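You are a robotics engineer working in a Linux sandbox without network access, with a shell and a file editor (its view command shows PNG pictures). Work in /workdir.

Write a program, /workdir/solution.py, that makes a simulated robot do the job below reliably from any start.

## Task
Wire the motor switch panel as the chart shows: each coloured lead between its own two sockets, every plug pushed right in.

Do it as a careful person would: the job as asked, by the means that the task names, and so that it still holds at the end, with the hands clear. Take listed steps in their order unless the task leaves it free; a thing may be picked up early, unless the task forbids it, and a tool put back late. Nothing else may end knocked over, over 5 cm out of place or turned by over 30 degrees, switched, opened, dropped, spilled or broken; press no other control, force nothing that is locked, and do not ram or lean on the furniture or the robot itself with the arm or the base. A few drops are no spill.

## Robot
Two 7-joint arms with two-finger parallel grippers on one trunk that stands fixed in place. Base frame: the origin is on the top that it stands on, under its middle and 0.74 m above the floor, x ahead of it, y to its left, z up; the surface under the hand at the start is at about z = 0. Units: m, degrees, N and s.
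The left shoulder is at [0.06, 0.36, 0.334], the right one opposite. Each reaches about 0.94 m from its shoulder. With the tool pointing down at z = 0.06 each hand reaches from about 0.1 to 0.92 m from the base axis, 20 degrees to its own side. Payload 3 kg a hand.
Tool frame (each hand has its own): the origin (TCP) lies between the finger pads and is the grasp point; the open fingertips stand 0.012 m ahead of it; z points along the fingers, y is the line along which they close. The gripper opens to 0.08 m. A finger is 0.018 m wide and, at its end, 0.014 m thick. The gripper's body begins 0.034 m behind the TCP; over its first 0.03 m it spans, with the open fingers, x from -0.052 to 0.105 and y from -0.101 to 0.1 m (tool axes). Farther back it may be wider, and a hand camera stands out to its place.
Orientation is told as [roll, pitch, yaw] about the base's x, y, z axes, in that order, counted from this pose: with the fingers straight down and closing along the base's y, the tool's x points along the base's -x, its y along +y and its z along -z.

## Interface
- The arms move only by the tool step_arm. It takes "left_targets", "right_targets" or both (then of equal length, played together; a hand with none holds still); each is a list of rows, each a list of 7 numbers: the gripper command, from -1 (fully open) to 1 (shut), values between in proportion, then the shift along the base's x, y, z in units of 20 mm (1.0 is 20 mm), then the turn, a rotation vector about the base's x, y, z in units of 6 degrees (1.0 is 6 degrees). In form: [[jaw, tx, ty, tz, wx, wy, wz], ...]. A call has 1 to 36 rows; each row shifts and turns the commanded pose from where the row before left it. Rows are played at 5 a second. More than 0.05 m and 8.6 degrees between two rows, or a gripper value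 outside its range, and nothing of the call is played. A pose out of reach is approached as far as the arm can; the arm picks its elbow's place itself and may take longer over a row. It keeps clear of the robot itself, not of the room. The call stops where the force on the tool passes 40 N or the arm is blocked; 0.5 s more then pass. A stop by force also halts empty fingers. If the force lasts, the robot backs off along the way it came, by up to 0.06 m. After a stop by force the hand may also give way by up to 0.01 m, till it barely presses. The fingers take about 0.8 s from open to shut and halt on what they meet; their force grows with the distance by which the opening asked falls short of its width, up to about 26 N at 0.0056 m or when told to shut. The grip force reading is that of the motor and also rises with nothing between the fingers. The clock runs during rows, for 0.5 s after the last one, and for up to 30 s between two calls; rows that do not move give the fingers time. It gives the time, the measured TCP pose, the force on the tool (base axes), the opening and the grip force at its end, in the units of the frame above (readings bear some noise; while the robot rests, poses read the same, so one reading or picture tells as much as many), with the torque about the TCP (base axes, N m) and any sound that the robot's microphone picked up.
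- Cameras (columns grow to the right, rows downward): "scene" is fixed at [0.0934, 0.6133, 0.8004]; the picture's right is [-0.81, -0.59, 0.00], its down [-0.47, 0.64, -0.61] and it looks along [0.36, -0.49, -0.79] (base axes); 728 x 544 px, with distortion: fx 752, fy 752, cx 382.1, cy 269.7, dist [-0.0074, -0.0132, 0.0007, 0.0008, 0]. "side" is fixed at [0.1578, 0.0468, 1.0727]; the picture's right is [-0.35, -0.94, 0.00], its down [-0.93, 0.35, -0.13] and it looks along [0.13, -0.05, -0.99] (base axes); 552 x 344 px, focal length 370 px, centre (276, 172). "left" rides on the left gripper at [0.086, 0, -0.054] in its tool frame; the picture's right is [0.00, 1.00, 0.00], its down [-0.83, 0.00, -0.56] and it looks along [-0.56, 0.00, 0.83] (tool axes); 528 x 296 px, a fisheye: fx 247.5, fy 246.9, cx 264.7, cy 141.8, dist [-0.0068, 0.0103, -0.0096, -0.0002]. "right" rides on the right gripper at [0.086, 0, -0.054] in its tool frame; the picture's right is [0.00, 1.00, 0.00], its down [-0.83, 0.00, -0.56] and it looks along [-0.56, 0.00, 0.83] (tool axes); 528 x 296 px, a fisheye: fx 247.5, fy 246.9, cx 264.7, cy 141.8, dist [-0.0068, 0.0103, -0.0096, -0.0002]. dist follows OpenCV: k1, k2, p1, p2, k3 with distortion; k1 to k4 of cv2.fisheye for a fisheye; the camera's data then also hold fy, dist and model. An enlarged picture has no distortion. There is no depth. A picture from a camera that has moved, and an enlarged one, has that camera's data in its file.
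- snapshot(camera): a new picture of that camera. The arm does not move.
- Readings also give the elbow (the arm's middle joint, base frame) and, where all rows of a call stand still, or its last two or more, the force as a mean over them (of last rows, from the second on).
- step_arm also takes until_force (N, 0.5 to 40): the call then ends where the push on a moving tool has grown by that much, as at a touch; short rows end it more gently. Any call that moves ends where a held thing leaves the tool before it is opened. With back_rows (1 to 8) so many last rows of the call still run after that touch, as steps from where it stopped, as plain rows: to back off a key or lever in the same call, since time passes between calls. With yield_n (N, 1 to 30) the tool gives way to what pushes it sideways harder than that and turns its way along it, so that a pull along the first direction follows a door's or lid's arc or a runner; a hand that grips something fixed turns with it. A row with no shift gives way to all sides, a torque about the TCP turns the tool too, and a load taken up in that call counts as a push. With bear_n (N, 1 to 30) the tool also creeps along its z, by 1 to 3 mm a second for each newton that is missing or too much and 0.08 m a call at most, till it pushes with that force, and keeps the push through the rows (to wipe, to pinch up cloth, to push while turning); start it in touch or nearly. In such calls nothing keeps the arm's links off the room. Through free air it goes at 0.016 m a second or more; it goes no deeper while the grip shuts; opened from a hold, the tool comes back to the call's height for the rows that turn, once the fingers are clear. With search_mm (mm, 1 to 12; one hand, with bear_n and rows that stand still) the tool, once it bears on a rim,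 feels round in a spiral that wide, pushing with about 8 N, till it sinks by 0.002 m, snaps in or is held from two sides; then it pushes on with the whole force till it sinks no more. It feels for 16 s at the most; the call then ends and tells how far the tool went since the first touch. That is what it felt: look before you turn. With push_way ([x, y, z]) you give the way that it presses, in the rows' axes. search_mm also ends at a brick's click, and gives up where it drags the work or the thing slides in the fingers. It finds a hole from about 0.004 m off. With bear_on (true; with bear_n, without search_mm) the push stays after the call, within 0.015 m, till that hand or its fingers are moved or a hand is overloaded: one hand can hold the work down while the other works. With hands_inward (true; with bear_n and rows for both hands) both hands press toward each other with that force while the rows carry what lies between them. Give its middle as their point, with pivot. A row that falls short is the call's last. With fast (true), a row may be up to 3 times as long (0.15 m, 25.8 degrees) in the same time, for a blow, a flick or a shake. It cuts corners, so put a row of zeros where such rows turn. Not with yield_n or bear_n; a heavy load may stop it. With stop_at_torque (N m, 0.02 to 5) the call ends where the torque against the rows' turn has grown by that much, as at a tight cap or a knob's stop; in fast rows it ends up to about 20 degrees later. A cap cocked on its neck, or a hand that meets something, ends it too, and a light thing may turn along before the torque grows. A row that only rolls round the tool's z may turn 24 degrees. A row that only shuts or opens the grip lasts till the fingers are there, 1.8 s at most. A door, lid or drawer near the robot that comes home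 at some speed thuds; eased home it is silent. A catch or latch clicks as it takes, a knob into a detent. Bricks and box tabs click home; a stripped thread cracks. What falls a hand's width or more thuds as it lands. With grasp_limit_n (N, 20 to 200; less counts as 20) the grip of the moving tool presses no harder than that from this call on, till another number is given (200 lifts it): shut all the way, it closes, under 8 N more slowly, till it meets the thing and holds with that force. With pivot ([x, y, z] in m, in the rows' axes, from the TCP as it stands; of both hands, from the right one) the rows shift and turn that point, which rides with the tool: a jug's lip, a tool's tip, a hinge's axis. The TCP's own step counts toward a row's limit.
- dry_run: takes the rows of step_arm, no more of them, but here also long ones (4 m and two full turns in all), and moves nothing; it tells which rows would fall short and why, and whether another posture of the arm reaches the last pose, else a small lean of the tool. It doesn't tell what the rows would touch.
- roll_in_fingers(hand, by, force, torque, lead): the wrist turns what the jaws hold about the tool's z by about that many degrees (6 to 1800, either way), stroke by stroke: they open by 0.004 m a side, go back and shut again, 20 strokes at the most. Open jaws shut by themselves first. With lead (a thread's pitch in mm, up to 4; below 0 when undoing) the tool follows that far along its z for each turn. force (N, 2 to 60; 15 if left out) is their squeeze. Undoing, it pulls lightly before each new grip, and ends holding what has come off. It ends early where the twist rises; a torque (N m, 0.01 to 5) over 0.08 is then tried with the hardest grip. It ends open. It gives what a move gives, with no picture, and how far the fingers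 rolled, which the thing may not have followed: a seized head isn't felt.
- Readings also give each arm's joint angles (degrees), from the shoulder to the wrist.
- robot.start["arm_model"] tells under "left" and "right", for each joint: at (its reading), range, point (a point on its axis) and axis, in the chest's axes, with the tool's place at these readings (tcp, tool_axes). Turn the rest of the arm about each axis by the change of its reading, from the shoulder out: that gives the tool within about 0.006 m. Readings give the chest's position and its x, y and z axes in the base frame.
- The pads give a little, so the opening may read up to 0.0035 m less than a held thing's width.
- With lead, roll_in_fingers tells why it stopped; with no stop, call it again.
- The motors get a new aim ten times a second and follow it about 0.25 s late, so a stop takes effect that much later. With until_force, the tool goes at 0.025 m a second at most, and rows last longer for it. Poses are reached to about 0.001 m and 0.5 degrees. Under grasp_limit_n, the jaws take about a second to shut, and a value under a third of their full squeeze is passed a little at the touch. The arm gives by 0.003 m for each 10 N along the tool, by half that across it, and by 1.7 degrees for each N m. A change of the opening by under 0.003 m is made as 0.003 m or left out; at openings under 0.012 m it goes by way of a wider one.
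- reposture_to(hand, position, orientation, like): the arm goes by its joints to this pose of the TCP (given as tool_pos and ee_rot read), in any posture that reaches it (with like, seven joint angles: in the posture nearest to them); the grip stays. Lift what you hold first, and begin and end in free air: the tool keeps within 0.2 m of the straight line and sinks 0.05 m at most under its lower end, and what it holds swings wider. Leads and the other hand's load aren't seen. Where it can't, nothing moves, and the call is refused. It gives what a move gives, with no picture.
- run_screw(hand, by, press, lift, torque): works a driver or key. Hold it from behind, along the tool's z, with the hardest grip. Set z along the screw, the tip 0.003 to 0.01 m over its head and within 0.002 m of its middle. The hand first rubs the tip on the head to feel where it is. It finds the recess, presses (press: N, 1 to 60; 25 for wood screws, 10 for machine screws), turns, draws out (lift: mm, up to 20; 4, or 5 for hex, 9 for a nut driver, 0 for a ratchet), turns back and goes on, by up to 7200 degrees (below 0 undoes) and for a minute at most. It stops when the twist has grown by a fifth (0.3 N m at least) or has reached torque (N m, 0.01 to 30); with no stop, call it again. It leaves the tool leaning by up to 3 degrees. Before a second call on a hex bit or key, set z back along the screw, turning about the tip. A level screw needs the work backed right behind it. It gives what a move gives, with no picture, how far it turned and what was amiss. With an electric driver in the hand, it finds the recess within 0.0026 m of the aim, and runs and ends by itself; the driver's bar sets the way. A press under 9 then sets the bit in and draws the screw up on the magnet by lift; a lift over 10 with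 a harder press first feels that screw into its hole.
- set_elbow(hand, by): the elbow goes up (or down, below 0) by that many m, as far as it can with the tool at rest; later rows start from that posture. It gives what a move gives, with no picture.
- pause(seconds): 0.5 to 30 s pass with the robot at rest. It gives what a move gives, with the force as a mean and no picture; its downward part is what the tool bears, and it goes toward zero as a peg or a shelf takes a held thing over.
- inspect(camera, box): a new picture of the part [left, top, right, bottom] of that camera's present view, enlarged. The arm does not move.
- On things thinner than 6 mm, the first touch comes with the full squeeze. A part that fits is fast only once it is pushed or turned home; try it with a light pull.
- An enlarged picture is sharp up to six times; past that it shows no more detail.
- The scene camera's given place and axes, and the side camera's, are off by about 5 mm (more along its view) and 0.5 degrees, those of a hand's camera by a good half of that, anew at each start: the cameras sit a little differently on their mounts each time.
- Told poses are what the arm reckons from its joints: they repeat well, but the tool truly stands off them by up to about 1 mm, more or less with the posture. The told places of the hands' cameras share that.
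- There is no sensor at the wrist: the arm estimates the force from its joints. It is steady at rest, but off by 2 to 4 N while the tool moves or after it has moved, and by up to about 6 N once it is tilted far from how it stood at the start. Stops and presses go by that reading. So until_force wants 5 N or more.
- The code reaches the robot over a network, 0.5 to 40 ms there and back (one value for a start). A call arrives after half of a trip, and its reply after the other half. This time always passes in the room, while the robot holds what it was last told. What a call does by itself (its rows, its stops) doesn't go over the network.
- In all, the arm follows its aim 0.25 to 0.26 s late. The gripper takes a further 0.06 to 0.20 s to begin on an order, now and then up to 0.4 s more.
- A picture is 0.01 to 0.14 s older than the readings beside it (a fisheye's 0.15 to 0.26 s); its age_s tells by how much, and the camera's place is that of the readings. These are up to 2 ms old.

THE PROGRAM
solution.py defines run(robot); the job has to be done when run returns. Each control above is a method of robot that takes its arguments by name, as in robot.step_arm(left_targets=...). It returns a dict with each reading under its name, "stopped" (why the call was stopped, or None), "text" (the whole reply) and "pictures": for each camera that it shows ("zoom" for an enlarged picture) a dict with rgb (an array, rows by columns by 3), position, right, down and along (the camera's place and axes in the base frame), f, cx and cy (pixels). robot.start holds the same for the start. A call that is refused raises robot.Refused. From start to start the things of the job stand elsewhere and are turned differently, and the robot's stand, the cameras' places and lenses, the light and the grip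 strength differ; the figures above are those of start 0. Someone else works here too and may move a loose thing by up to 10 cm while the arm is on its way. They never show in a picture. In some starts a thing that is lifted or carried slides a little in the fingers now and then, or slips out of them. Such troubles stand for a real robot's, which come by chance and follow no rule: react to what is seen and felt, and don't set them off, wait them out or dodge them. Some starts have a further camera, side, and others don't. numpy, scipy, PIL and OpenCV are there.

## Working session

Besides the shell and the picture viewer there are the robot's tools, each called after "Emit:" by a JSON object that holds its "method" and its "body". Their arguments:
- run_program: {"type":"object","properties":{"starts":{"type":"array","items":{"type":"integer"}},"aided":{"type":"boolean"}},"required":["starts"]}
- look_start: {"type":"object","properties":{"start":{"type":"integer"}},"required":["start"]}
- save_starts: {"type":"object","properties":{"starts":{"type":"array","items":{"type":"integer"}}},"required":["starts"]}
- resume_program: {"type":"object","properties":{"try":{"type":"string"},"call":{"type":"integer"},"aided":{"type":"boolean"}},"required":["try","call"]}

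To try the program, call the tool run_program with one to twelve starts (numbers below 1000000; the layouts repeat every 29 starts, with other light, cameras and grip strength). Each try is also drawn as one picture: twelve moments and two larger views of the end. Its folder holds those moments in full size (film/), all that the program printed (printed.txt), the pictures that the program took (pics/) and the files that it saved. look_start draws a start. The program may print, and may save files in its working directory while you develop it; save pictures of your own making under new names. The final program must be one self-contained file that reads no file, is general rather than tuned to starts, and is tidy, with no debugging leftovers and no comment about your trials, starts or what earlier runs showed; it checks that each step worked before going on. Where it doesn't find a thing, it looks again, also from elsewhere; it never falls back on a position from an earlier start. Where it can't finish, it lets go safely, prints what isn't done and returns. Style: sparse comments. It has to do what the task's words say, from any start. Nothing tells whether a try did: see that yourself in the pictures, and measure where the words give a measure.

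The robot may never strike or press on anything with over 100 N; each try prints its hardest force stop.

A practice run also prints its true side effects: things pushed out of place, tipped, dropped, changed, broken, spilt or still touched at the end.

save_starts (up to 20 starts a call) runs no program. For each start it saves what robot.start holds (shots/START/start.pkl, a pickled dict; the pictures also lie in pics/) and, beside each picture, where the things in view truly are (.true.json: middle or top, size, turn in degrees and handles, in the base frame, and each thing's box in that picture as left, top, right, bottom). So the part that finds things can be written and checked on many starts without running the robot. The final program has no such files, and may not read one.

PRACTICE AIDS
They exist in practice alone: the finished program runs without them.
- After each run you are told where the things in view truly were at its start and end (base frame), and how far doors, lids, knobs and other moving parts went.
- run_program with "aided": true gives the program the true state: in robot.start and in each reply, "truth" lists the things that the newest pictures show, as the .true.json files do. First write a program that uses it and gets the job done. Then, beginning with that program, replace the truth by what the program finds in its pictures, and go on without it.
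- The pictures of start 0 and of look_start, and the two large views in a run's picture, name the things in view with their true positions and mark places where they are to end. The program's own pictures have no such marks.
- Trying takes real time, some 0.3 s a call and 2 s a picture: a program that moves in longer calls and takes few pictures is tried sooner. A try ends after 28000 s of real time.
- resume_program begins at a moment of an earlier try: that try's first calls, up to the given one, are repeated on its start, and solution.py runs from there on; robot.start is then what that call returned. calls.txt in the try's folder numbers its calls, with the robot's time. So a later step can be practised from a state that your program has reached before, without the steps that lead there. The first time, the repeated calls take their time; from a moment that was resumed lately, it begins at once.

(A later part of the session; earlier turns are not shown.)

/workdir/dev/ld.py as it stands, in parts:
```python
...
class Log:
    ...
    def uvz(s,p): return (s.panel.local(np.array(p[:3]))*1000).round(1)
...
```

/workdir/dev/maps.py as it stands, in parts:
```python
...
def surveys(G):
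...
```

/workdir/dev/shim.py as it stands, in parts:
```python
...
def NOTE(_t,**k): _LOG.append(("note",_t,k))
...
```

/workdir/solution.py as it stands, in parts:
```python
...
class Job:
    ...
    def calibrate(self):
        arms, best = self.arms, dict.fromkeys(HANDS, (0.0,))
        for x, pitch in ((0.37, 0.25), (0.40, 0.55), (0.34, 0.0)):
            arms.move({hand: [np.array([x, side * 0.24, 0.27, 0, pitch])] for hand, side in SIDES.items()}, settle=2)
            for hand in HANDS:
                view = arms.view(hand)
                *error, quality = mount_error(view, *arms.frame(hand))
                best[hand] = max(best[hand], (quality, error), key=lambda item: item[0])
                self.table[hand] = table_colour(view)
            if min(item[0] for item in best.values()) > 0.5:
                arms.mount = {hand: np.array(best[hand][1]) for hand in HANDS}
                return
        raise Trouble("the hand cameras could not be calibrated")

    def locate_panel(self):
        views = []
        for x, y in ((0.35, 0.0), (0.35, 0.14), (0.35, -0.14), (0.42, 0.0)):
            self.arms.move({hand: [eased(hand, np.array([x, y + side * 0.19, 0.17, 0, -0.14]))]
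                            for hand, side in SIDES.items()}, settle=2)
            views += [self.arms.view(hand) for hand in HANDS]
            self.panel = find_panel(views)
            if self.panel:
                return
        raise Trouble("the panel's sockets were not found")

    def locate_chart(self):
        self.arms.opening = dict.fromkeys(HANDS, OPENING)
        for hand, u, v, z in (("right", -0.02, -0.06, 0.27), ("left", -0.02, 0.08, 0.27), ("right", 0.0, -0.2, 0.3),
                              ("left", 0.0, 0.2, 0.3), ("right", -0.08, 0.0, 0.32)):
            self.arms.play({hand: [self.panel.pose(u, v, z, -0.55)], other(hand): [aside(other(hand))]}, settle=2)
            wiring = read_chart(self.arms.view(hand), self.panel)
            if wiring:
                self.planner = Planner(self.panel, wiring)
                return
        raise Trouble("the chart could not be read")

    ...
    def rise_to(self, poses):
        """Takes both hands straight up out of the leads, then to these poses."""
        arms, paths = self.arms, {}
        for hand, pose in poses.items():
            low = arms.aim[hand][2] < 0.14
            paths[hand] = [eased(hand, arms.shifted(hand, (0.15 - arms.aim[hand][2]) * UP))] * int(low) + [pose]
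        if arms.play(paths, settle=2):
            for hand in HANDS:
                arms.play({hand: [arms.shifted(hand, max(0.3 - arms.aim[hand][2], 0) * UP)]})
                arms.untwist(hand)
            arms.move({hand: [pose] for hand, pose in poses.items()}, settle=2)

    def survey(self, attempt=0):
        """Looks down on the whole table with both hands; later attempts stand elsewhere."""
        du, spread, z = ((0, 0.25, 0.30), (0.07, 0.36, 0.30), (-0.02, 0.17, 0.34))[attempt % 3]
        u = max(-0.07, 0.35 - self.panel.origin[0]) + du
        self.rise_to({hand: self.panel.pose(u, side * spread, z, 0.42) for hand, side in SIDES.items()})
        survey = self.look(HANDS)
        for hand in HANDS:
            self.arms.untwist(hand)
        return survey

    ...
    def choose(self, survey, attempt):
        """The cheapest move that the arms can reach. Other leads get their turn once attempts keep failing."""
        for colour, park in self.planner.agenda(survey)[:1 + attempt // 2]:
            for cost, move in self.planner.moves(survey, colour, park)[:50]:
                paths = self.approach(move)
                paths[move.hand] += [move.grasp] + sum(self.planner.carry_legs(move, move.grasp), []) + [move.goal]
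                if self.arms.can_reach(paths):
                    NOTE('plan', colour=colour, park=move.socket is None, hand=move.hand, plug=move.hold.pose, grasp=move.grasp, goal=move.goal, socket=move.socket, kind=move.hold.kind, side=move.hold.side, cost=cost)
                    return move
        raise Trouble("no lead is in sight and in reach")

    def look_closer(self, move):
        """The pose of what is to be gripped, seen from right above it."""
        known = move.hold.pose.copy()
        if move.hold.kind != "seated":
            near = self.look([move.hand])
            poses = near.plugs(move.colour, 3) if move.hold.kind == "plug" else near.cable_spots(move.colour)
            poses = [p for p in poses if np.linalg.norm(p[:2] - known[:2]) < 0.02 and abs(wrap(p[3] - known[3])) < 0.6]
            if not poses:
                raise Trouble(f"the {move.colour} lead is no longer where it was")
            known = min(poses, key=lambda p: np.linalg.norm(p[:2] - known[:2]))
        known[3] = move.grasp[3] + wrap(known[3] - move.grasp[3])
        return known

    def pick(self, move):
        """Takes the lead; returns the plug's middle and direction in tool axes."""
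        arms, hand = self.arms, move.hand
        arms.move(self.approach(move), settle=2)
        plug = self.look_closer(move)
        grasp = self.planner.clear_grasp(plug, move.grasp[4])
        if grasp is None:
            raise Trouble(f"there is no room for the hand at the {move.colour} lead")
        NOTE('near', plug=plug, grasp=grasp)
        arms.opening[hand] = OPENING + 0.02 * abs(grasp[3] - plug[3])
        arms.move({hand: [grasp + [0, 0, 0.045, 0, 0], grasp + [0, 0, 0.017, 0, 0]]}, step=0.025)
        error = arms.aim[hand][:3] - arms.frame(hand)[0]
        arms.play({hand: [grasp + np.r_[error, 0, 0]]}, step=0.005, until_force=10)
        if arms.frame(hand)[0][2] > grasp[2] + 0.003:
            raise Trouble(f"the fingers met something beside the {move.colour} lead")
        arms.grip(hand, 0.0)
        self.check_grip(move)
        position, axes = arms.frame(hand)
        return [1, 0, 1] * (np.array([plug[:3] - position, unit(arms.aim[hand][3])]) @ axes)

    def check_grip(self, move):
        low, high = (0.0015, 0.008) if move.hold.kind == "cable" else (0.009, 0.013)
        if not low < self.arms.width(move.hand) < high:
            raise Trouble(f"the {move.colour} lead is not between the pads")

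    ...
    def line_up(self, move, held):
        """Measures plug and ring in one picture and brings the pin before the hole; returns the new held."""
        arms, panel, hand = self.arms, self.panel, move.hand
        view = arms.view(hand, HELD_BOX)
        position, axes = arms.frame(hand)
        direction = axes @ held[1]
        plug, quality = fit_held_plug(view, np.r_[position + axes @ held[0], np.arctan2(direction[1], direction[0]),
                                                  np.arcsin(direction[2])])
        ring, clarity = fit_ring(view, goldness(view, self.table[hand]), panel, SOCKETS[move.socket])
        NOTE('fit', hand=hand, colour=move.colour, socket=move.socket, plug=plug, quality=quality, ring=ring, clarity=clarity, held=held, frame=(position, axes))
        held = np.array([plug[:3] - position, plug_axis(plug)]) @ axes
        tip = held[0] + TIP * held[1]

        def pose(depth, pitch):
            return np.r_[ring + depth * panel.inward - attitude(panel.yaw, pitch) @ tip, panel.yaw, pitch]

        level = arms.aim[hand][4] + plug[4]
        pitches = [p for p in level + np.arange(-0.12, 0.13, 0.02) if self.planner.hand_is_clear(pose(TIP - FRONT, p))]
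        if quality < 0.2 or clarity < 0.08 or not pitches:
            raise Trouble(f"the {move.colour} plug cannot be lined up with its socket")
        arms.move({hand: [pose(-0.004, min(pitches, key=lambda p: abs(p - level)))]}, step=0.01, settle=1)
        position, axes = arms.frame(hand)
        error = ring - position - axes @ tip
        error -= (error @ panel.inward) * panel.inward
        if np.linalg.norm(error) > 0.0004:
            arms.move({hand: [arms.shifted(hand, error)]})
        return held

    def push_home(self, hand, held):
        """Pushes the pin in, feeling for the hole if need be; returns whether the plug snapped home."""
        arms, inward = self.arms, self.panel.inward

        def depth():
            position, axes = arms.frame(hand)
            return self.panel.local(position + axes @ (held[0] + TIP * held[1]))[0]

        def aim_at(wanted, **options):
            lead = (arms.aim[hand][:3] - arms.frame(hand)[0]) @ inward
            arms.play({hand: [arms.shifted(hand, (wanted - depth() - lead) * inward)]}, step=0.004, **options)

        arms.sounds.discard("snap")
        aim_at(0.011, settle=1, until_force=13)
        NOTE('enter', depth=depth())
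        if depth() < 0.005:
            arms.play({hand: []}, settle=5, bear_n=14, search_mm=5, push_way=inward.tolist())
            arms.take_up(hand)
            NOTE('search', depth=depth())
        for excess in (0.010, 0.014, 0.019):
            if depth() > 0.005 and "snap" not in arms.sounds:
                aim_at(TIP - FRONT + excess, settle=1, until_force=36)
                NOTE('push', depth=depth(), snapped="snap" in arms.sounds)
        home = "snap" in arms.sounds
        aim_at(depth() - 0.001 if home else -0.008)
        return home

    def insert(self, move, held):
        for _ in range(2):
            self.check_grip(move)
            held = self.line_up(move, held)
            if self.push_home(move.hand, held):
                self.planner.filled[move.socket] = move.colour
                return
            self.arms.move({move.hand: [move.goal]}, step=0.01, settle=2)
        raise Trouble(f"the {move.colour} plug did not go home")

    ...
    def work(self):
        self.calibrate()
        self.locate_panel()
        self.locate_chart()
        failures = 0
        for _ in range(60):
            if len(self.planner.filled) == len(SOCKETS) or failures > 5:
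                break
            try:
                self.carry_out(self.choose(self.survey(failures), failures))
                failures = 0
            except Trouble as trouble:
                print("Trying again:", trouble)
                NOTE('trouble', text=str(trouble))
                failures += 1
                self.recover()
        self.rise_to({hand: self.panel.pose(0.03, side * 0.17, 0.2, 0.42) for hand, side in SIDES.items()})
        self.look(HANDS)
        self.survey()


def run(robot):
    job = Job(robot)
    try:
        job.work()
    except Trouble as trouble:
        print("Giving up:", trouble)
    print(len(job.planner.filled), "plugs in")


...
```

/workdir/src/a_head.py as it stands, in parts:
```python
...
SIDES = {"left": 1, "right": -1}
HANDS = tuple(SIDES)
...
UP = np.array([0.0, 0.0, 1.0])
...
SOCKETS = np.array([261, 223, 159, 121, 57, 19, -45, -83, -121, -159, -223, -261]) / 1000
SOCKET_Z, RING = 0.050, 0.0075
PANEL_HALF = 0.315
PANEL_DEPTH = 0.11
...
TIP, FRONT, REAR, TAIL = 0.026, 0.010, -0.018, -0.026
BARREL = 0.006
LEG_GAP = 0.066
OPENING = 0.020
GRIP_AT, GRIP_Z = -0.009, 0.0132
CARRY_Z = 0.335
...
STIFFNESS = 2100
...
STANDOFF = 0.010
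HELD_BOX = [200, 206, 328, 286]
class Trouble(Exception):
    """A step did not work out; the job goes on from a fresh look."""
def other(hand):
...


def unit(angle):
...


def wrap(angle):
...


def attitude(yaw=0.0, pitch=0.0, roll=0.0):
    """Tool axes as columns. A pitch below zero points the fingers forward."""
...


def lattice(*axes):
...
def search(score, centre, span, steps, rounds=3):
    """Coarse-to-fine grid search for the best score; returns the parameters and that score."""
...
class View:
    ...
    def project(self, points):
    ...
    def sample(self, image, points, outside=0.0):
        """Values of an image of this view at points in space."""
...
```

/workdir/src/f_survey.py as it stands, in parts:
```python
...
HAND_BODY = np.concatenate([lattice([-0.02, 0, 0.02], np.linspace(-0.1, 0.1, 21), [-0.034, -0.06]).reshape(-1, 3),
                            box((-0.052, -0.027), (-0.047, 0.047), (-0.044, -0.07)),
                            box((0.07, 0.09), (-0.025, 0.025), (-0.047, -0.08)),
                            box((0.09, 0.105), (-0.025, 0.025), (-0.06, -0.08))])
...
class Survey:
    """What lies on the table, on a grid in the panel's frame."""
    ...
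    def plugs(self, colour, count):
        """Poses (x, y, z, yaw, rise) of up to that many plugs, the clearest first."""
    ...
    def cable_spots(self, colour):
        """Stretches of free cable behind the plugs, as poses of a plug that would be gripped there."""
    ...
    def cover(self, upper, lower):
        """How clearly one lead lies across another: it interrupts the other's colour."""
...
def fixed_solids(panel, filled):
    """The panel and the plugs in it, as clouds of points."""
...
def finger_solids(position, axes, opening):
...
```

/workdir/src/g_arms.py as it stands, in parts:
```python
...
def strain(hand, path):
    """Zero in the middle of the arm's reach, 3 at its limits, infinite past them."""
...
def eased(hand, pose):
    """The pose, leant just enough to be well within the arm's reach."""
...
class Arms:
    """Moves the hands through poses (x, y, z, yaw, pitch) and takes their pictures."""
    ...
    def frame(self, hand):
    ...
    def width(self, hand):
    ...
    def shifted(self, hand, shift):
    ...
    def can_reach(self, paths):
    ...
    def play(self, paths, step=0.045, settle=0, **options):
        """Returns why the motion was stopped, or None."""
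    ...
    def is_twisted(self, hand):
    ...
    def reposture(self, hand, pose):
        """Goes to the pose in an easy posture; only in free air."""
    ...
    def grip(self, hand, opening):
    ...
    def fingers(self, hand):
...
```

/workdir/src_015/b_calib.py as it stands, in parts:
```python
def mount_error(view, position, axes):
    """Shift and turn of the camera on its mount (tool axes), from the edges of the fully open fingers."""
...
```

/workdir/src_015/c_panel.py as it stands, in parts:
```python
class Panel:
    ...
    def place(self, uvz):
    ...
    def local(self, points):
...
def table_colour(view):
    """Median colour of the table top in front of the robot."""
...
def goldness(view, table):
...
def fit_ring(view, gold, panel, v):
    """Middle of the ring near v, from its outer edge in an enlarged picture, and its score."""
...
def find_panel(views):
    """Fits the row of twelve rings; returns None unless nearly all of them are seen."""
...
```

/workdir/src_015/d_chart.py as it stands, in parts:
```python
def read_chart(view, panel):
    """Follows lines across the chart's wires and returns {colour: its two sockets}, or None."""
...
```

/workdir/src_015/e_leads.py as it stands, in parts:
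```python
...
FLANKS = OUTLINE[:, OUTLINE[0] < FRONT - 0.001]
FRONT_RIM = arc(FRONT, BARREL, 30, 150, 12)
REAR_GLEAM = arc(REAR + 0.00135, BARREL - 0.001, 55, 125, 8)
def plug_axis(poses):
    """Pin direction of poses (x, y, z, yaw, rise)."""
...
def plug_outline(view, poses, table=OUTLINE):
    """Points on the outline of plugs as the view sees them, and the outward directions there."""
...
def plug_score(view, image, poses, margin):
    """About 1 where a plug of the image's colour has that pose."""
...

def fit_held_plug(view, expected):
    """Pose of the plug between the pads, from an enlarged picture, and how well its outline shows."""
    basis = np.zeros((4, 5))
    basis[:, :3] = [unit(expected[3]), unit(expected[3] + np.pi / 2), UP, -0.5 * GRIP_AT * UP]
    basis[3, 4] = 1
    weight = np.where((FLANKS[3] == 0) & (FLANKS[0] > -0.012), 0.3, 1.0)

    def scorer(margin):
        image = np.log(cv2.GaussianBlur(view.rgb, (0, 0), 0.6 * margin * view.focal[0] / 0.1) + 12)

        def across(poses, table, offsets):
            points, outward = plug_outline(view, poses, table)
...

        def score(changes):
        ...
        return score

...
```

```bash
cd /workdir && cat > src/h_plan.py <<'EOF'
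# kind tells what is gripped: a loose "plug", the "cable", or a plug that is "seated" in the socket source.
Hold = namedtuple("Hold", "kind pose side source")
# A place in the panel's frame for what is gripped: before a socket, or on the table if socket is None.
Goal = namedtuple("Goal", "cost u v socket")
Move = namedtuple("Move", "hand colour hold goals grasp goal socket")

# The hand's pitch, how far it grips behind the usual place, and the cost of doing so.
STANCES = ((0.0, 0.0, 0.0), (-0.13, 0.0, 0.4), (-0.25, 0.0, 0.8), (0.2, 0.0, 1.5), (-0.25, 0.003, 1.8),
           (-0.32, 0.003, 3.0), (-0.3, 0.009, 2.0), (-0.42, 0.009, 3.0))


def grasp_pose(plug, pitch, back=0.0):
    rise = GRIP_Z - BARREL + 0.007 * abs(pitch)
    return np.r_[plug[:3] + (GRIP_AT - back + rise * np.tan(pitch)) * unit(plug[3]) + rise * UP, plug[3], pitch]


def opening_for(skew):
    return OPENING - 2 * BARREL + (2 * BARREL + 0.018 * abs(np.sin(skew))) / np.cos(skew)


def look_pose(hand, grasp):
    return eased(hand, np.r_[grasp[:2] - 0.01 * unit(grasp[3])[:2], 0.105, grasp[3], 0.0])


def aside(hand):
    return np.array([0.32, SIDES[hand] * 0.64, CARRY_Z, 0.0, 0.0])


class Planner:
    """Decides which lead to take next, by what, with which hand, and where to."""

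    def __init__(self, panel, wiring):
        self.panel, self.wiring = panel, wiring
        self.filled = {}
        self.tries = Counter()
        self.misses = []

    def free_sockets(self, colour):
        return [socket for socket in self.wiring[colour] if socket not in self.filled]

    def span(self, colour):
        return SOCKETS[self.wiring[colour]][::-1]

    def is_long(self, colour):
        return np.ptp(self.span(colour)) > 0.2

    def lane_cost(self, colour, v):
        """How much a plug laid down at v would come to lie on other leads that are already wired."""
        gaps = [1.0]
        for socket, wired in self.filled.items():
            low, high = (SOCKETS[socket],) * 2 if self.is_long(wired) else self.span(wired)
            gaps += [max(low - v, v - high)] * (wired != colour)
        return np.clip((0.06 - min(gaps)) / 0.035, 0, 1)

    def blockers(self, survey, colour):
        """Loose leads where this one is to be laid, or on top of it."""
        low, high = self.span(colour)
        zone = survey.zone((-0.17, 0), (low - 0.035, high + 0.035))
        if not self.is_long(colour):
            lanes = [v + side * LEG_GAP for v in (low, high) for side in (-1, 1)]
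            lane = min(lanes, key=lambda v: self.lane_cost(colour, v) + 0.2 * (not low < v < high))
            zone |= survey.zone((-0.2, 0), (min(low, lane) - 0.025, max(high, lane) + 0.025))
        loose = [c for c in COLOURS if c != colour and len(self.free_sockets(c)) == 2 and self.tries[c, "park"] < 4]
        return [c for c in loose if (survey.lead(c) & zone).sum() > 12 or survey.cover(c, colour) > 1.0]

    def agenda(self, survey):
        """Leads that could be taken now, the best first, and whether each only has to be put out of the way."""
        todo = sorted((c for c in COLOURS if self.free_sockets(c)),
                      key=lambda c: (not self.is_long(c), np.abs(self.span(c)).max()))
        ready = [c for c in todo if len(self.free_sockets(c)) == 1]
        for i, colour in enumerate(todo):
            low, high = self.span(colour)
            waits = any(self.is_long(c) or (self.span(c)[0] < high and self.span(c)[1] > low) for c in todo[:i])
            if colour not in ready and not waits and not self.blockers(survey, colour):
                ready.append(colour)
        blockers = self.blockers(survey, todo[0])
        order = sorted(blockers, key=lambda b: sum(survey.cover(c, b) for c in blockers if c != b))
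        return [(c, False) for c in ready] + [(c, True) for c in order] + [(c, False) for c in todo if c not in ready]

    def hand_is_clear(self, pose):
        """Whether the gripper's body stays off the table, the panel and the plugs in it."""
        u, v, z = self.panel.local(pose[:3] + HAND_BODY @ attitude(*pose[3:]).T).T
        height = np.where((u > -0.003) & (u < PANEL_DEPTH) & (np.abs(v) < 0.3), 0.085, 0.016)
        height[(u > 0.025) & (u < PANEL_DEPTH) & (v > 0.015) & (v < 0.18)] = 0.099
        height[(u > 0.025) & (u < PANEL_DEPTH) & (v > -0.3) & (v < -0.19)] = 0.132
        for socket in self.filled:
            height[(u > -0.031) & (u < -0.003) & (np.abs(v - SOCKETS[socket]) < 0.01)] = 0.057
        return bool((z > height).all())

    def fingers_are_clear(self, pose, opening):
        """Whether the fingertips come down past the panel's board and the stiff ends of the leads in it."""
        beside = opening / 2 + np.arange(-0.002, 0.018, 0.003)
        tips = lattice([-0.01, 0, 0.01], np.r_[beside, -beside], [0.012]).reshape(-1, 3)
        u, v, z = self.panel.local(pose[:3] + tips @ attitude(*pose[3:]).T).T
        board = (u > -0.014) & (np.abs(v) < PANEL_HALF + 0.003) & (z < 0.016)
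        leads = (u > -0.055) & (np.abs(v[:, None] - SOCKETS[list(self.filled)]) < 0.003).any(1)
        return not ((board | leads) & (u < PANEL_DEPTH)).any()

    def crowding(self, survey, colour, kind, pose):
        """Cost of the other things that lie where the fingers are to come down."""
        spots = lattice(GRIP_AT + np.linspace(-0.011, 0.011, 12), np.arange(-0.025, 0.026, 0.002)).reshape(-1, 2)
        points = pose[:3] + spots @ [unit(pose[3]), unit(pose[3] + np.pi / 2)]
        beside = np.abs(spots[:, 1]) > (0.012 if kind == "plug" else 0.008)
        ink = [survey.at(survey.ink[c] * survey.lead(c), points) * (c != colour or beside) for c in COLOURS]
        return np.max(ink, 0).sum() / 4

    def clear_grasp(self, plug, pitch, back):
        """A grasp with room for the hand, or None. Near the panel the hand stays squarer to it than the plug."""
        skew = wrap(plug[3] - self.panel.yaw)
        for slack in np.sign(skew) * np.arange(0, min(abs(skew) + 0.25, 0.85), 0.1):
            pose = grasp_pose(plug, pitch, back) - [0, 0, 0, slack, 0]
            if self.fingers_are_clear(pose, opening_for(slack)) and self.hand_is_clear(pose):
                return pose
        return None

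    def carry_legs(self, move, grasp):
        """Stretches from the grasp to the goal. A loose lead is lifted clear, touches down with its
        far plug and is drawn backwards, so that this plug comes to lie flat beside the held one."""
        def at(u, v, z):
            return eased(move.hand, self.panel.pose(u, v, z, grasp[4]))

        def above(z):
            back = np.clip(u0 + 0.05, 0, 0.03) * (abs(v0) < PANEL_HALF + 0.1) * min(z / 0.1, 1)
            return eased(move.hand, np.r_[grasp[:2] - back * self.panel.inward[:2], max(z, grasp[2]), grasp[3:]])

        (u0, v0, _), (u1, v1, _) = self.panel.local(np.array([grasp[:3], move.goal[:3]]))
        last = [move.goal + [0, 0, 0.02 * (move.socket is None), 0, 0]]
        if self.is_long(move.colour) or (move.hold.kind == "plug" and len(self.free_sockets(move.colour)) == 1):
            us = np.linspace(min(u0, -0.065), min(u1, -0.065), 4)
            return [[above(0.05)] + [at(u, v, 0.085) for u, v in zip(us, np.linspace(v0, v1, 4))] + last]
        land, lane = u1 + 0.05, v1 + 0.02 * move.hold.side
        lift = [above(0.06), above(0.13), above(0.2), at(max(u0, -0.07), v0, CARRY_Z)]
        transfer = [at(-0.03, v0, CARRY_Z)] * int(u0 > -0.03) + [at(-0.03, lane, CARRY_Z), at(land, lane, CARRY_Z)]
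        return [lift + transfer,
                [at(land, lane, 0.26), at(land - 0.053, lane, 0.19), at(land - 0.079, (lane + v1) / 2, 0.125),
                 at(land - 0.105, v1, 0.06)] + last]

    def route(self, move):
        look = look_pose(move.hand, move.grasp)
        return [look, move.grasp, *sum(self.carry_legs(move, move.grasp), []), move.goal]

    def seated_hold(self, socket, depth=TIP - FRONT):
        return Hold("seated", self.panel.pose(depth - TIP, SOCKETS[socket], SOCKET_Z), 0, socket)

    def holds(self, survey, colour):
        """Places to take a lead by, each with its cost."""
        free = self.free_sockets(colour)
        found = [(0, Hold("plug", pose, 0, None)) for pose in survey.plugs(colour, len(free))]
        if len(free) == 2 or self.is_long(colour):
            found += [(9, Hold("cable", pose, 0, None)) for pose in survey.cable_spots(colour)]
        else:
            found += [(14, self.seated_hold(socket)) for socket in self.wiring[colour] if socket in self.filled]
        lead, holds = self.panel.place(survey.grid[survey.lead(colour)]), []
        for cost, (kind, pose, _, source) in found:
            side = 1 if ((lead - pose[:3]) @ unit(pose[3] + np.pi / 2)).sum() > 0 else -1
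            cost += 4 * sum(np.linalg.norm(pose[:3] - miss) < 0.015 for miss in self.misses)
            cost += 0 if kind == "seated" else self.crowding(survey, colour, kind, pose)
            cost += 2 * self.tries[colour, kind] * (kind == "cable")
            holds.append((cost, Hold(kind, np.r_[pose[:3], wrap(pose[3]), 0], side, source)))
        return sorted(holds, key=lambda item: item[0])[:5]

    def parking_goals(self, survey, colour, hold):
        """Free places beside the panel for a whole lead."""
        v0 = self.panel.local(hold.pose[:3])[1]
        free = np.maximum(survey.bare, ndimage.binary_dilation(survey.lead(colour), iterations=3))
        goals = []
        for hand, sign in SIDES.items():
            later = min(strain(hand, [self.panel.pose(-0.045, v, SOCKET_Z)] * 2) for v in self.span(colour))
            later += min(strain(hand, [self.panel.pose(-0.045, max(self.span(colour), key=abs), SOCKET_Z)] * 2), 5)
            spots = []
            for u, v in product((-0.1, -0.04, 0.02, 0.08), sign * np.arange(0.38, 0.66, 0.03)):
                vs = (v - hold.side * 0.045, v + hold.side * 0.1)
                if 0.36 < np.abs(vs).min() and np.abs(vs).max() < survey.VS[-1]:
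                    litter = 1 - free[survey.zone((u - 0.18, u + 0.04), vs)].mean()
                    goal = Goal(300 * litter + abs(v - v0) + 2 * abs(u + 0.04) + min(later, 6), u, v, None)
                    spots.append((goal.cost + strain(hand, [self.panel.pose(u - 0.03, v, 0.06)] * 2), goal))
            goals += [goal for _, goal in sorted(spots, key=lambda spot: spot[0])[:3] if goal.cost < 15]
        return goals

    def resting_goals(self, survey, colour, hold):
        """Places on the table. The long lead, and a lead with one plug in, are only drawn back from the panel."""
        u0, v0, _ = self.panel.local(hold.pose[:3])
        seated = [SOCKETS[socket] for socket in self.wiring[colour] if socket in self.filled]
        if self.is_long(colour):
            return [Goal(0, min(u0 - 0.04, -0.13) if u0 > -0.17 else -0.11, v0, None)]
        if hold.kind == "seated" or not seated:
            return self.parking_goals(survey, colour, hold)
        goals = [Goal(self.crowding(survey, colour, "plug", self.panel.pose(u, v, BARREL)) / 2
                      + 15 * abs(v - v0) + 2 * self.lane_cost(colour, v), u, v, None)
                 for u, v in product((-0.072, -0.09), seated[0] + np.array([-0.07, -0.05, 0.05, 0.07]))]
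        return sorted(goals, key=lambda goal: goal.cost)[:3]

    def socket_goals(self, colour, hold):
        v0 = self.panel.local(hold.pose[:3])[1]
        sockets = [s for s in self.wiring[colour] if s not in self.filled or s == hold.source]
        goals = []
        for socket in sockets:
            crossed = hold.side * (SOCKETS[sockets].mean() - SOCKETS[socket]) < 0
            if len(sockets) == 1:
                cost = 0
            elif self.is_long(colour):
                cost = 20 * crossed + 25 * abs(SOCKETS[socket] - v0) * (abs(SOCKETS[socket] - v0) < 0.2)
            else:
                cost = 1.5 * crossed + 12 * self.lane_cost(colour, SOCKETS[socket] + hold.side * LEG_GAP)
            cost += 3 * self.tries[socket, "seated"]
            goals.append(Goal(cost, -TIP - STANDOFF, SOCKETS[socket], socket))
        return goals

    def ways(self, colour, hold, goals, hands=HANDS):
        """Moves from this hold to one of the goals that leave room for the hand, each with its cost."""
        for pitch, back, extra in STANCES:
            grasp = self.clear_grasp(hold.pose, pitch, back)
            if grasp is None:
                continue
            extra += 5 * abs(grasp[3] - hold.pose[3])
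            extra += not self.hand_is_clear(grasp + np.r_[0.004 * self.panel.inward, 0, 0])
            grasp[3] = wrap(grasp[3])
            for cost, u, v, socket in goals:
                if socket is None:
                    goal = end = grasp_pose(self.panel.pose(u, v, BARREL + 0.001), pitch, back)
                else:
                    goal = grasp_pose(self.panel.pose(u, v, SOCKET_Z - 0.008 + 0.022 * pitch), pitch, back)
                    end = grasp_pose(self.panel.pose(0.005 - FRONT, v, SOCKET_Z), pitch, back)
                if (socket is not None and back > 0.005) or not self.hand_is_clear(end):
                    continue
                for hand, turns in product(hands, {0, -int(np.sign(grasp[3])) * int(abs(grasp[3]) > 1.5)}):
                    move = Move(hand, colour, hold, goals, grasp + [0, 0, 0, 2 * np.pi * turns, 0], goal, socket)
                    effort = strain(hand, self.route(move) + [end]) + abs(turns)
                    effort += max(0.0, -SIDES[hand] * grasp[1], -SIDES[hand] * goal[1])
                    yield cost + extra + effort, move

    def moves(self, survey, colour, park):
        """Ways to get on with this lead, each with its cost."""
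        for base, hold in self.holds(survey, colour):
            goals = [] if park or hold.kind == "cable" else self.socket_goals(colour, hold)
            detour = 0 if park else 5 + 4 * self.tries[colour, "park"]
            goals += [goal._replace(cost=goal.cost + detour) for goal in self.resting_goals(survey, colour, hold)]
            yield from ((base + cost, move) for cost, move in self.ways(colour, hold, goals))


EOF
cat > src/i_job.py <<'EOF'
class Job:
    def __init__(self, robot):
        self.arms = Arms(robot)
        self.panel, self.planner = None, None
        self.table, self.proud = {}, {}
        self.carrying = None

    def calibrate(self):
        arms, best = self.arms, dict.fromkeys(HANDS, (0.0,))
        for x, pitch in ((0.37, 0.25), (0.40, 0.55), (0.34, 0.0)):
            arms.play({hand: [np.array([x, side * 0.24, 0.27, 0, pitch])] for hand, side in SIDES.items()}, settle=2)
            for hand in HANDS:
                view = arms.view(hand)
                *error, quality = mount_error(view, *arms.frame(hand))
                best[hand] = max(best[hand], (quality, error), key=lambda item: item[0])
                self.table[hand] = table_colour(view)
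            if min(item[0] for item in best.values()) > 0.5:
                arms.mount = {hand: np.array(best[hand][1]) for hand in HANDS}
                return
        raise Trouble("the hand cameras could not be calibrated")

    def locate_panel(self):
        views = []
        for x, y in ((0.35, 0.0), (0.35, 0.14), (0.35, -0.14), (0.42, 0.0)):
            self.arms.play({hand: [eased(hand, np.array([x, y + side * 0.19, 0.17, 0, -0.14]))]
                            for hand, side in SIDES.items()}, settle=2)
            views += [self.arms.view(hand) for hand in HANDS]
            self.panel = find_panel(views)
            if self.panel:
                return
        raise Trouble("the panel's sockets were not found")

    def locate_chart(self):
        self.arms.opening = dict.fromkeys(HANDS, OPENING)
        for hand, u, v, z in (("right", -0.02, -0.06, 0.27), ("left", -0.02, 0.08, 0.27), ("right", 0.0, -0.2, 0.3),
                              ("left", 0.0, 0.2, 0.3), ("right", -0.08, 0.0, 0.32)):
            self.arms.play({hand: [self.panel.pose(u, v, z, -0.55)], other(hand): [aside(other(hand))]}, settle=2)
            wiring = read_chart(self.arms.view(hand), self.panel)
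            if wiring:
                self.planner = Planner(self.panel, wiring)
                return
        raise Trouble("the chart could not be read")

    def look(self, hands, solids):
        hidden = solids + [solid for hand in hands for solid in self.arms.fingers(hand)]
        return Survey(self.panel, [self.arms.view(hand) for hand in hands], hidden)

    def unwind(self, hand):
        """Gets an arm that is stuck at the end of its joints up into free air and into an easy posture."""
        arms = self.arms
        for pitch in (0.3, 0.0, -0.3):
            u, v, z = self.panel.local(arms.aim[hand][:3])
            if z < 0.27:
                arms.play({hand: [np.r_[self.panel.place([min(u, -0.07), v, 0.3]), arms.aim[hand][3], pitch]]})
        if arms.aim[hand][2] > 0.17 and arms.is_twisted(hand):
            arms.reposture(hand, np.array([0.36, SIDES[hand] * 0.3, 0.35, 0.0, 0.0]))

    def rise_to(self, poses):
        """Takes both hands straight up out of the leads, then to these poses."""
        arms, paths = self.arms, {}
        for hand, pose in poses.items():
            heights = [z for z in (0.09, 0.15) if z > arms.aim[hand][2] + 0.01]
            paths[hand] = [eased(hand, arms.shifted(hand, (z - arms.aim[hand][2]) * UP)) for z in heights] + [pose]
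        try:
            arms.move(paths, settle=2)
        except Trouble:
            for hand in HANDS:
                self.unwind(hand)
            arms.move({hand: [pose] for hand, pose in poses.items()}, settle=2)

    def survey(self, attempt):
        """Looks down on the whole table with both hands; later attempts stand elsewhere."""
        du, spread, z = ((0, 0.25, 0.30), (0.07, 0.36, 0.30), (-0.02, 0.17, 0.34))[attempt % 3]
        u = max(-0.07, 0.35 - self.panel.origin[0]) + du
        self.rise_to({hand: self.panel.pose(u, side * spread, z, 0.42) for hand, side in SIDES.items()})
        survey = self.look(HANDS, fixed_solids(self.panel, self.planner.filled))
        for hand in filter(self.arms.is_twisted, HANDS):
            self.arms.reposture(hand, self.arms.aim[hand])
        return survey

    def audit(self):
        """Sees from close above which plugs are in their sockets, and which of them stand proud."""
        arms, panel, planner = self.arms, self.panel, self.planner
        self.rise_to({hand: panel.pose(0.03, side * 0.17, 0.2, 0.42) for hand, side in SIDES.items()})
        survey, self.proud = self.look(HANDS, []), {}
        for hand, view, maps in zip(HANDS, survey.views, survey.maps):
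            depths = {}
            for colour, socket in ((c, s) for c in COLOURS for s in planner.wiring[c] if SIDES[hand] * SOCKETS[s] > 0):
                plug, score = find_seated_plug(view, maps[colour], panel, SOCKETS[socket])
                planner.filled.pop(socket, None)
                if score > 0.4:
                    planner.filled[socket] = colour
                    corner = np.clip(view.project(plug[:3]) - [48, 30], 0, np.array(view.rgb.shape[1::-1]) - [96, 72])
                    zoom = arms.view(hand, np.r_[corner, corner + [96, 72]].astype(int).tolist())
                    depths[socket] = panel.local(fit_seated_plug(zoom, plug)[:3])[0] + TIP
                NOTE('seat', socket=socket, score=score, rough=plug, depth=depths.get(socket))
            self.proud.update(shortfalls(depths))
        arms.sounds.clear()

    def first_in_reach(self, options):
        """The cheapest of these moves that the arms can do, or None."""
        for cost, move in sorted((item for item in options if item[0] < np.inf), key=lambda item: item[0])[:40]:
            if self.arms.can_reach({move.hand: self.planner.route(move), other(move.hand): [aside(other(move.hand))]}):
                NOTE('plan', colour=move.colour, park=move.socket is None, hand=move.hand, plug=move.hold.pose, grasp=move.grasp, goal=move.goal, socket=move.socket, kind=move.hold.kind, side=move.hold.side, cost=cost)
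                return move
        return None

    def choose(self, survey, attempt):
        """The next move. Other leads get their turn once attempts keep failing."""
        for colour, park in self.planner.agenda(survey)[:1 + attempt // 2]:
            move = self.first_in_reach(self.planner.moves(survey, colour, park))
            if move:
                return move
        raise Trouble("no lead is in sight and in reach")

    def approach(self, move):
        above = look_pose(move.hand, move.grasp)
        self.arms.move({move.hand: [eased(move.hand, above + [0, 0, 0.08, 0, 0]), above],
                        other(move.hand): [aside(other(move.hand))]}, settle=2)

    def look_closer(self, move):
        """The move again, planned from right above what is to be gripped."""
        near, known = self.look([move.hand], fixed_solids(self.panel, self.planner.filled)), move.hold.pose
        poses = near.plugs(move.colour, 3) if move.hold.kind == "plug" else near.cable_spots(move.colour)
        poses = [p for p in poses if np.linalg.norm(p[:2] - known[:2]) < 0.02 and abs(wrap(p[3] - known[3])) < 0.6]
        if not poses:
            raise Trouble(f"the {move.colour} lead is no longer where it was")
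        hold = move.hold._replace(pose=min(poses, key=lambda p: np.linalg.norm(p[:2] - known[:2])))
        ways = self.planner.ways(move.colour, hold, move.goals, [move.hand])
        better = self.first_in_reach(way for way in ways if abs(way[1].grasp[3] - move.grasp[3]) < 2)
        if not better:
            raise Trouble(f"there is no room for the hand at the {move.colour} lead")
        return better

    def pick(self, move):
        """Takes hold of the lead; returns the plug's middle and direction in tool axes."""
        arms, hand, grasp = self.arms, move.hand, move.grasp
        arms.opening[hand] = opening_for(wrap(grasp[3] - move.hold.pose[3]))
        arms.move({hand: [eased(hand, grasp + [0, 0, 0.07, 0, 0]), eased(hand, grasp + [0, 0, 0.048, 0, 0])]}, step=0.025)
        exact = grasp + np.r_[arms.lag(hand), 0, 0]
        arms.play({hand: [exact + [0, 0, 0.015, 0, 0], exact]}, step=0.005, until_force=10)
        if arms.frame(hand)[0][2] > grasp[2] + 0.003:
            raise Trouble(f"the fingers met something beside the {move.colour} lead")
        arms.grip(hand, 0.0)
        self.check_grip(move)
        position, axes = arms.frame(hand)
        return [1, 0, 1] * (np.array([move.hold.pose[:3] - position, unit(grasp[3])]) @ axes)

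    def check_grip(self, move):
        low, high = (0.0015, 0.008) if move.hold.kind == "cable" else (0.009, 0.013)
        if not low < self.arms.width(move.hand) < high:
            raise Trouble(f"the {move.colour} lead is not between the pads")

    def push(self, hand, distance, **options):
        """Aims the hand that far toward the panel from where it is; the arm's give turns the excess into force."""
        shift = (distance - self.arms.lag(hand) @ self.panel.inward) * self.panel.inward
        self.arms.play({hand: [self.arms.shifted(hand, shift)]}, step=0.004, **options)

    def line_up(self, move, held):
        """Measures plug and ring in one picture and brings the pin before the hole; returns its tip in tool axes."""
        arms, panel, hand = self.arms, self.panel, move.hand
        view = arms.view(hand, HELD_BOX)
        position, axes = arms.frame(hand)
        direction = axes @ held[1]
        plug, quality = fit_held_plug(view, np.r_[position + axes @ held[0], np.arctan2(direction[1], direction[0]),
                                                  np.arcsin(direction[2])])
        ring, clarity = fit_ring(view, goldness(view, self.table[hand]), panel, SOCKETS[move.socket])
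        NOTE('fit', hand=hand, colour=move.colour, socket=move.socket, plug=plug, quality=quality, ring=ring, clarity=clarity, held=held, frame=(position, axes))
        tip = (plug[:3] + TIP * plug_axis(plug) - position) @ axes

        def pose(depth, pitch):
            return np.r_[ring + depth * panel.inward - attitude(panel.yaw, pitch) @ tip, panel.yaw, pitch]

        level = arms.aim[hand][4] + plug[4]
        pitches = [p for p in level + np.linspace(-0.06, 0.06, 9) if self.planner.hand_is_clear(pose(TIP - FRONT, p))]
        if quality < 0.2 or clarity < 0.08 or not pitches:
            raise Trouble(f"the {move.colour} plug cannot be lined up with its socket")
        arms.move({hand: [pose(-0.004, min(pitches, key=lambda p: abs(p - level)))]}, step=0.01, settle=1)
        position, axes = arms.frame(hand)
        error = ring - position - axes @ tip
        error -= (error @ panel.inward) * panel.inward
        if np.linalg.norm(error) > 0.0004:
            arms.move({hand: [arms.shifted(hand, error)]})
        return tip

    def push_home(self, hand, tip):
        """Pushes the pin in, feeling for the hole if need be; returns whether the plug snapped home."""
        arms = self.arms

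        def depth():
            position, axes = arms.frame(hand)
            return self.panel.local(position + axes @ tip)[0]

        arms.sounds.discard("snap")
        self.push(hand, 0.011 - depth(), settle=1, until_force=13)
        NOTE('enter', depth=depth())
        if depth() < 0.005:
            arms.play({hand: []}, settle=5, bear_n=14, search_mm=5, push_way=self.panel.inward.tolist())
            NOTE('search', depth=depth())
        for force in (21, 29, 38):
            if depth() > 0.005 and "snap" not in arms.sounds:
                self.push(hand, max(TIP - FRONT - depth(), 0) + force / STIFFNESS, settle=1, until_force=36)
                NOTE('push', depth=depth(), snapped="snap" in arms.sounds)
        home = "snap" in arms.sounds
        self.push(hand, -0.0005 if home else -0.008 - depth())
        return home

    def insert(self, move, held):
        for _ in range(2):
            self.check_grip(move)
            if self.push_home(move.hand, self.line_up(move, held)):
                self.planner.filled[move.socket] = move.colour
                return
            self.arms.move({move.hand: [move.goal]}, step=0.01, settle=2)
        raise Trouble(f"the {move.colour} plug did not go home")

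    def let_go(self, hand):
        self.carrying = None
        self.arms.grip(hand, max(self.arms.opening[hand], OPENING))
        self.arms.play({hand: [self.arms.shifted(hand, 0.035 * UP)]}, step=0.018)

    def carry_out(self, move):
        arms, planner, hand = self.arms, self.planner, move.hand
        planner.misses.append(move.hold.pose[:3])
        self.approach(move)
        if move.hold.kind != "seated":
            move = self.look_closer(move)
        held = self.pick(move)
        self.carrying = hand
        planner.tries[move.colour, move.hold.kind] += 1
        planner.tries[move.colour, "park"] += move.socket is None
        if move.hold.kind == "seated":
            planner.tries[move.hold.source, "seated"] += 1
            del planner.filled[move.hold.source]
            self.push(hand, -0.035)
            self.check_grip(move)
            arms.sounds.clear()
        *lift, last = planner.carry_legs(move, arms.aim[hand])
        for leg in lift:
            # The still rows let the hanging lead come to rest.
            arms.move({hand: leg}, step=0.04, settle=9)
            self.check_grip(move)
        arms.move({hand: last}, step=0.025, settle=0 if move.socket is None else 2)
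        if move.socket is None:
            self.check_grip(move)
            arms.play({hand: [move.goal]}, step=0.005, until_force=6)
        else:
            self.insert(move, held)
        self.let_go(hand)
        planner.misses.pop()

    def press_again(self, socket):
        """Grips a plug that stands proud and pushes it the rest of the way."""
        planner, gap = self.planner, self.proud[socket]
        planner.tries[socket, "press"] += 1
        hold = planner.seated_hold(socket, TIP - FRONT - gap)
        move = self.first_in_reach(planner.ways(planner.filled[socket], hold, [Goal(0, -TIP, SOCKETS[socket], socket)]))
        if not move:
            raise Trouble(f"the {planner.filled[socket]} plug that stands proud is out of reach")
        self.approach(move)
        self.pick(move)
        self.push(move.hand, gap + 26 / STIFFNESS, settle=2, until_force=36)
        self.push(move.hand, -0.0005)
        self.let_go(move.hand)

    def recover(self):
        """Sets down whatever is carried, in front of the panel, and opens the hands."""
        arms, hand = self.arms, self.carrying
        if hand and arms.width(hand) > 0.0015:
            u, v, z = self.panel.local(arms.aim[hand][:3])
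            for spot in product((min(u, -0.11), -0.075), (v, v - 0.06, v + 0.06, 0.0)):
                path = [eased(hand, self.panel.pose(*at, arms.aim[hand][4]))
                        for at in ((spot[0], v, z), (*spot, max(z, 0.085)), (*spot, 0.05))]
                if arms.can_reach({hand: path}):
                    arms.play({hand: path}, step=0.025)
                    arms.play({hand: [arms.shifted(hand, -0.032 * UP)]}, step=0.005, until_force=6)
                    break
        for hand in HANDS:
            if arms.opening[hand] == 0:
                self.let_go(hand)

    def is_wired(self):
        return len(self.planner.filled) == len(SOCKETS)

    def advance(self, failures):
        """Does the next step; returns whether there is nothing left to do."""
        if self.is_wired() or failures % 3 == 2 or "pop" in self.arms.sounds:
            self.audit()
            for socket in self.proud:
                if self.planner.tries[socket, "press"] < 3:
                    self.press_again(socket)
                    return False
            if self.is_wired():
                return True
        self.carry_out(self.choose(self.survey(failures), failures))
        return False

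    def work(self):
        self.calibrate()
        self.locate_panel()
        self.locate_chart()
        failures = 0
        for _ in range(90):
            try:
                if self.advance(failures):
                    return
                failures = 0
            except Trouble as trouble:
                print("Trying again:", trouble)
                NOTE('trouble', text=str(trouble))
                self.recover()
                failures += 1
                if failures > 11:
                    break
        raise Trouble("too many attempts failed")

    def withdraw(self):
        for hand in HANDS:
            self.arms.play({hand: [self.arms.shifted(hand, max(0.3 - self.arms.aim[hand][2], 0) * UP)]})

    def left_undone(self):
        if self.planner is None:
            return ["no lead is wired"]
        return ([f"the {colour} lead is not wired" for colour in COLOURS if self.planner.free_sockets(colour)]
                + [f"a {self.planner.filled.get(socket)} plug may not be right in" for socket in self.proud])


def run(robot):
    job = Job(robot)
    try:
        job.work()
    except Trouble as trouble:
        print("Giving up:", trouble)
    job.withdraw()
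    undone = job.left_undone()
    print("Not done: " + "; ".join(undone) if undone else "All six leads are wired and every plug is right in.")
EOF
python3 - <<'EOF'
p='/workdir/src/e_leads.py'; s=open(p).read()
old=s[s.index("def fit_held_plug"):]
new='''def outline_reader(view, margin):
    """Returns a function that reads the picture's log colours at offsets from the outlines of plugs."""
    image = np.log(cv2.GaussianBlur(view.rgb, (0, 0), 0.6 * margin * view.focal[0] / 0.1) + 12)

    def across(poses, table, offsets):
        points, outward = plug_outline(view, poses, table)
        return [view.sample(image, points + offset * outward) for offset in offsets]
    return across


def fit_held_plug(view, expected):
    """Pose of the plug between the pads, from an enlarged picture, and how well its outline shows."""
    basis = np.zeros((4, 5))
    basis[:, :3] = [unit(expected[3]), unit(expected[3] + np.pi / 2), UP, -0.5 * GRIP_AT * UP]
    basis[3, 4] = 1
    weight = np.where((FLANKS[3] == 0) & (FLANKS[0] > -0.012), 0.3, 1.0)

    def scorer(margin):
        across = outline_reader(view, margin)

        def score(changes):
            poses = expected + changes @ basis
            flanks = np.linalg.norm(np.subtract(*across(poses, FLANKS, (-margin, margin))), axis=-1)
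            front = np.subtract(*across(poses, FRONT_RIM, (-margin, margin))).reshape(len(poses), 2, -1, 3)
            front = np.linalg.norm(front.mean(2), axis=-1).min(1)
            inner, ridge, outer = across(poses, REAR_GLEAM, (-0.0007, 0, 0.0007))
            gleam = (ridge - 0.35 * inner - 0.65 * outer).mean((1, 2))
            doubt = np.log1p((changes / [0.004, 0.001, 0.001, 0.07]) ** 2) @ [0.02, 0.01, 0.04, 0.01]
            return (0.4 * np.tanh(flanks / 0.35) @ weight / weight.sum() + 0.3 * front / (front + 0.1)
                    + 0.3 * np.tanh(gleam / 0.25) - doubt - 1.5 * changes[:, 3] ** 2)
        return score

    change, _ = search(scorer(0.0005), np.zeros(4), [0.012, 0.0008, 0.005, 0.35], [17, 3, 21, 23], rounds=1)
    change, score = search(scorer(0.0003), change, [0.002, 0.0007, 0.001, 0.05], [9, 7, 9, 9], rounds=2)
    return expected + change @ basis, score


def find_seated_plug(view, image, panel, v):
    """Pose of a plug of the image's colour in the socket at v, and its score."""
    return search(lambda poses: plug_score(view, image, poses, 0.0013), panel.pose(-0.005 - FRONT, v, SOCKET_Z),
                  [0.008, 0.003, 0, 0, 0], [17, 7, 1, 1, 1], rounds=2)


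def fit_seated_plug(view, rough):
    """The same pose, exactly, from an enlarged picture."""
    across = outline_reader(view, 0.0002)

    def score(poses):
        return np.tanh(np.linalg.norm(np.subtract(*across(poses, FLANKS, (-0.0005, 0.0005))), axis=-1) / 0.5).mean(1)

    return search(score, rough, [0.003, 0.002, 0, 0, 0], [25, 17, 1, 1, 1], rounds=2)[0]


def shortfalls(depths):
    """By how much plugs stand proud of the line of their neighbours, where they do."""
    if len(depths) < 4:
        level = dict.fromkeys(depths, TIP - FRONT - 0.002)
    else:
        vs, values = SOCKETS[list(depths)], np.array(list(depths.values()))
        slope = np.median([(values[i] - values[j]) / (vs[i] - vs[j]) for i, j in combinations(range(len(vs)), 2)])
        slope = np.clip(slope, -0.008, 0.008)
        level = dict(zip(depths, np.median(values - slope * vs) + slope * vs))
    return {socket: level[socket] - depth for socket, depth in depths.items() if level[socket] - depth > 0.0012}


'''
open(p,'w').write(s.replace(old,new))
EOF
cat > dev/t_audit.py <<'EOF'
exec(open('/workdir/dev/maps.py').read().split("if __name__")[0])
for run in sys.argv[1:]:
    G=Log(run); S=[s for s in surveys(G) if abs(s[0][4]['left_tool_pos'][2]-0.2)<0.01]
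    for ps in S:
        hidden=[]
        for p in ps: hidden+=finger_solids(*G.frame(p[4],p[2]),p[4][p[2]+'_gripper_width'])
        sv=Survey(G.panel,[G.view(p) for p in ps],hidden); out={}
        for hand,view,maps in zip(HANDS,sv.views,sv.maps):
            for c in COLOURS:
                for s in G.job['wiring'][c]:
                    if SIDES[hand]*SOCKETS[s]>0:
                        plug,score=find_seated_plug(view,maps[c],G.panel,SOCKETS[s]); out[s]=f"{score:.2f}/{G.uvz(plug)[0]+26:.1f}"
        print(run,' '.join(out[s] for s in range(12)),sorted(G.job['filled']))
EOF
python3 dev/t_audit.py 015_start0 015_start1 015_start4 015_start7 015_start24
```

```text
015_start0 0.77/16.7 0.69/16.3 0.84/16.7 0.71/15.0 0.71/15.0 0.73/17.0 0.74/18.0 0.71/16.7 0.87/16.3 0.73/17.0 0.71/17.0 0.74/16.7 [0, 1, 2, 3, 4, 5, 6, 7, 8, 9, 10, 11]
015_start1 0.74/16.0 0.69/15.7 0.82/15.7 0.71/13.0 0.71/13.3 0.73/15.7 0.76/17.7 0.74/16.3 0.92/17.0 0.74/14.7 0.71/15.3 0.74/15.0 [0, 1, 2, 3, 4, 5, 6, 7, 8, 9, 10, 11]
015_start4 0.76/17.0 0.75/14.0 0.01/12.0 0.65/14.0 0.74/14.0 0.73/15.7 0.75/17.3 0.72/16.7 0.88/16.7 -0.03/2.0 0.78/16.3 0.01/18.7 [0, 1, 3, 4, 5, 6, 7, 8, 10]
015_start24 0.72/19.7 0.65/17.0 0.80/15.3 0.62/13.3 0.71/13.0 0.69/14.3 0.71/17.3 0.69/16.3 0.84/16.3 0.69/16.3 0.70/16.0 0.72/16.7 [0, 1, 2, 3, 4, 5, 6, 7, 8, 9, 10, 11]
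```

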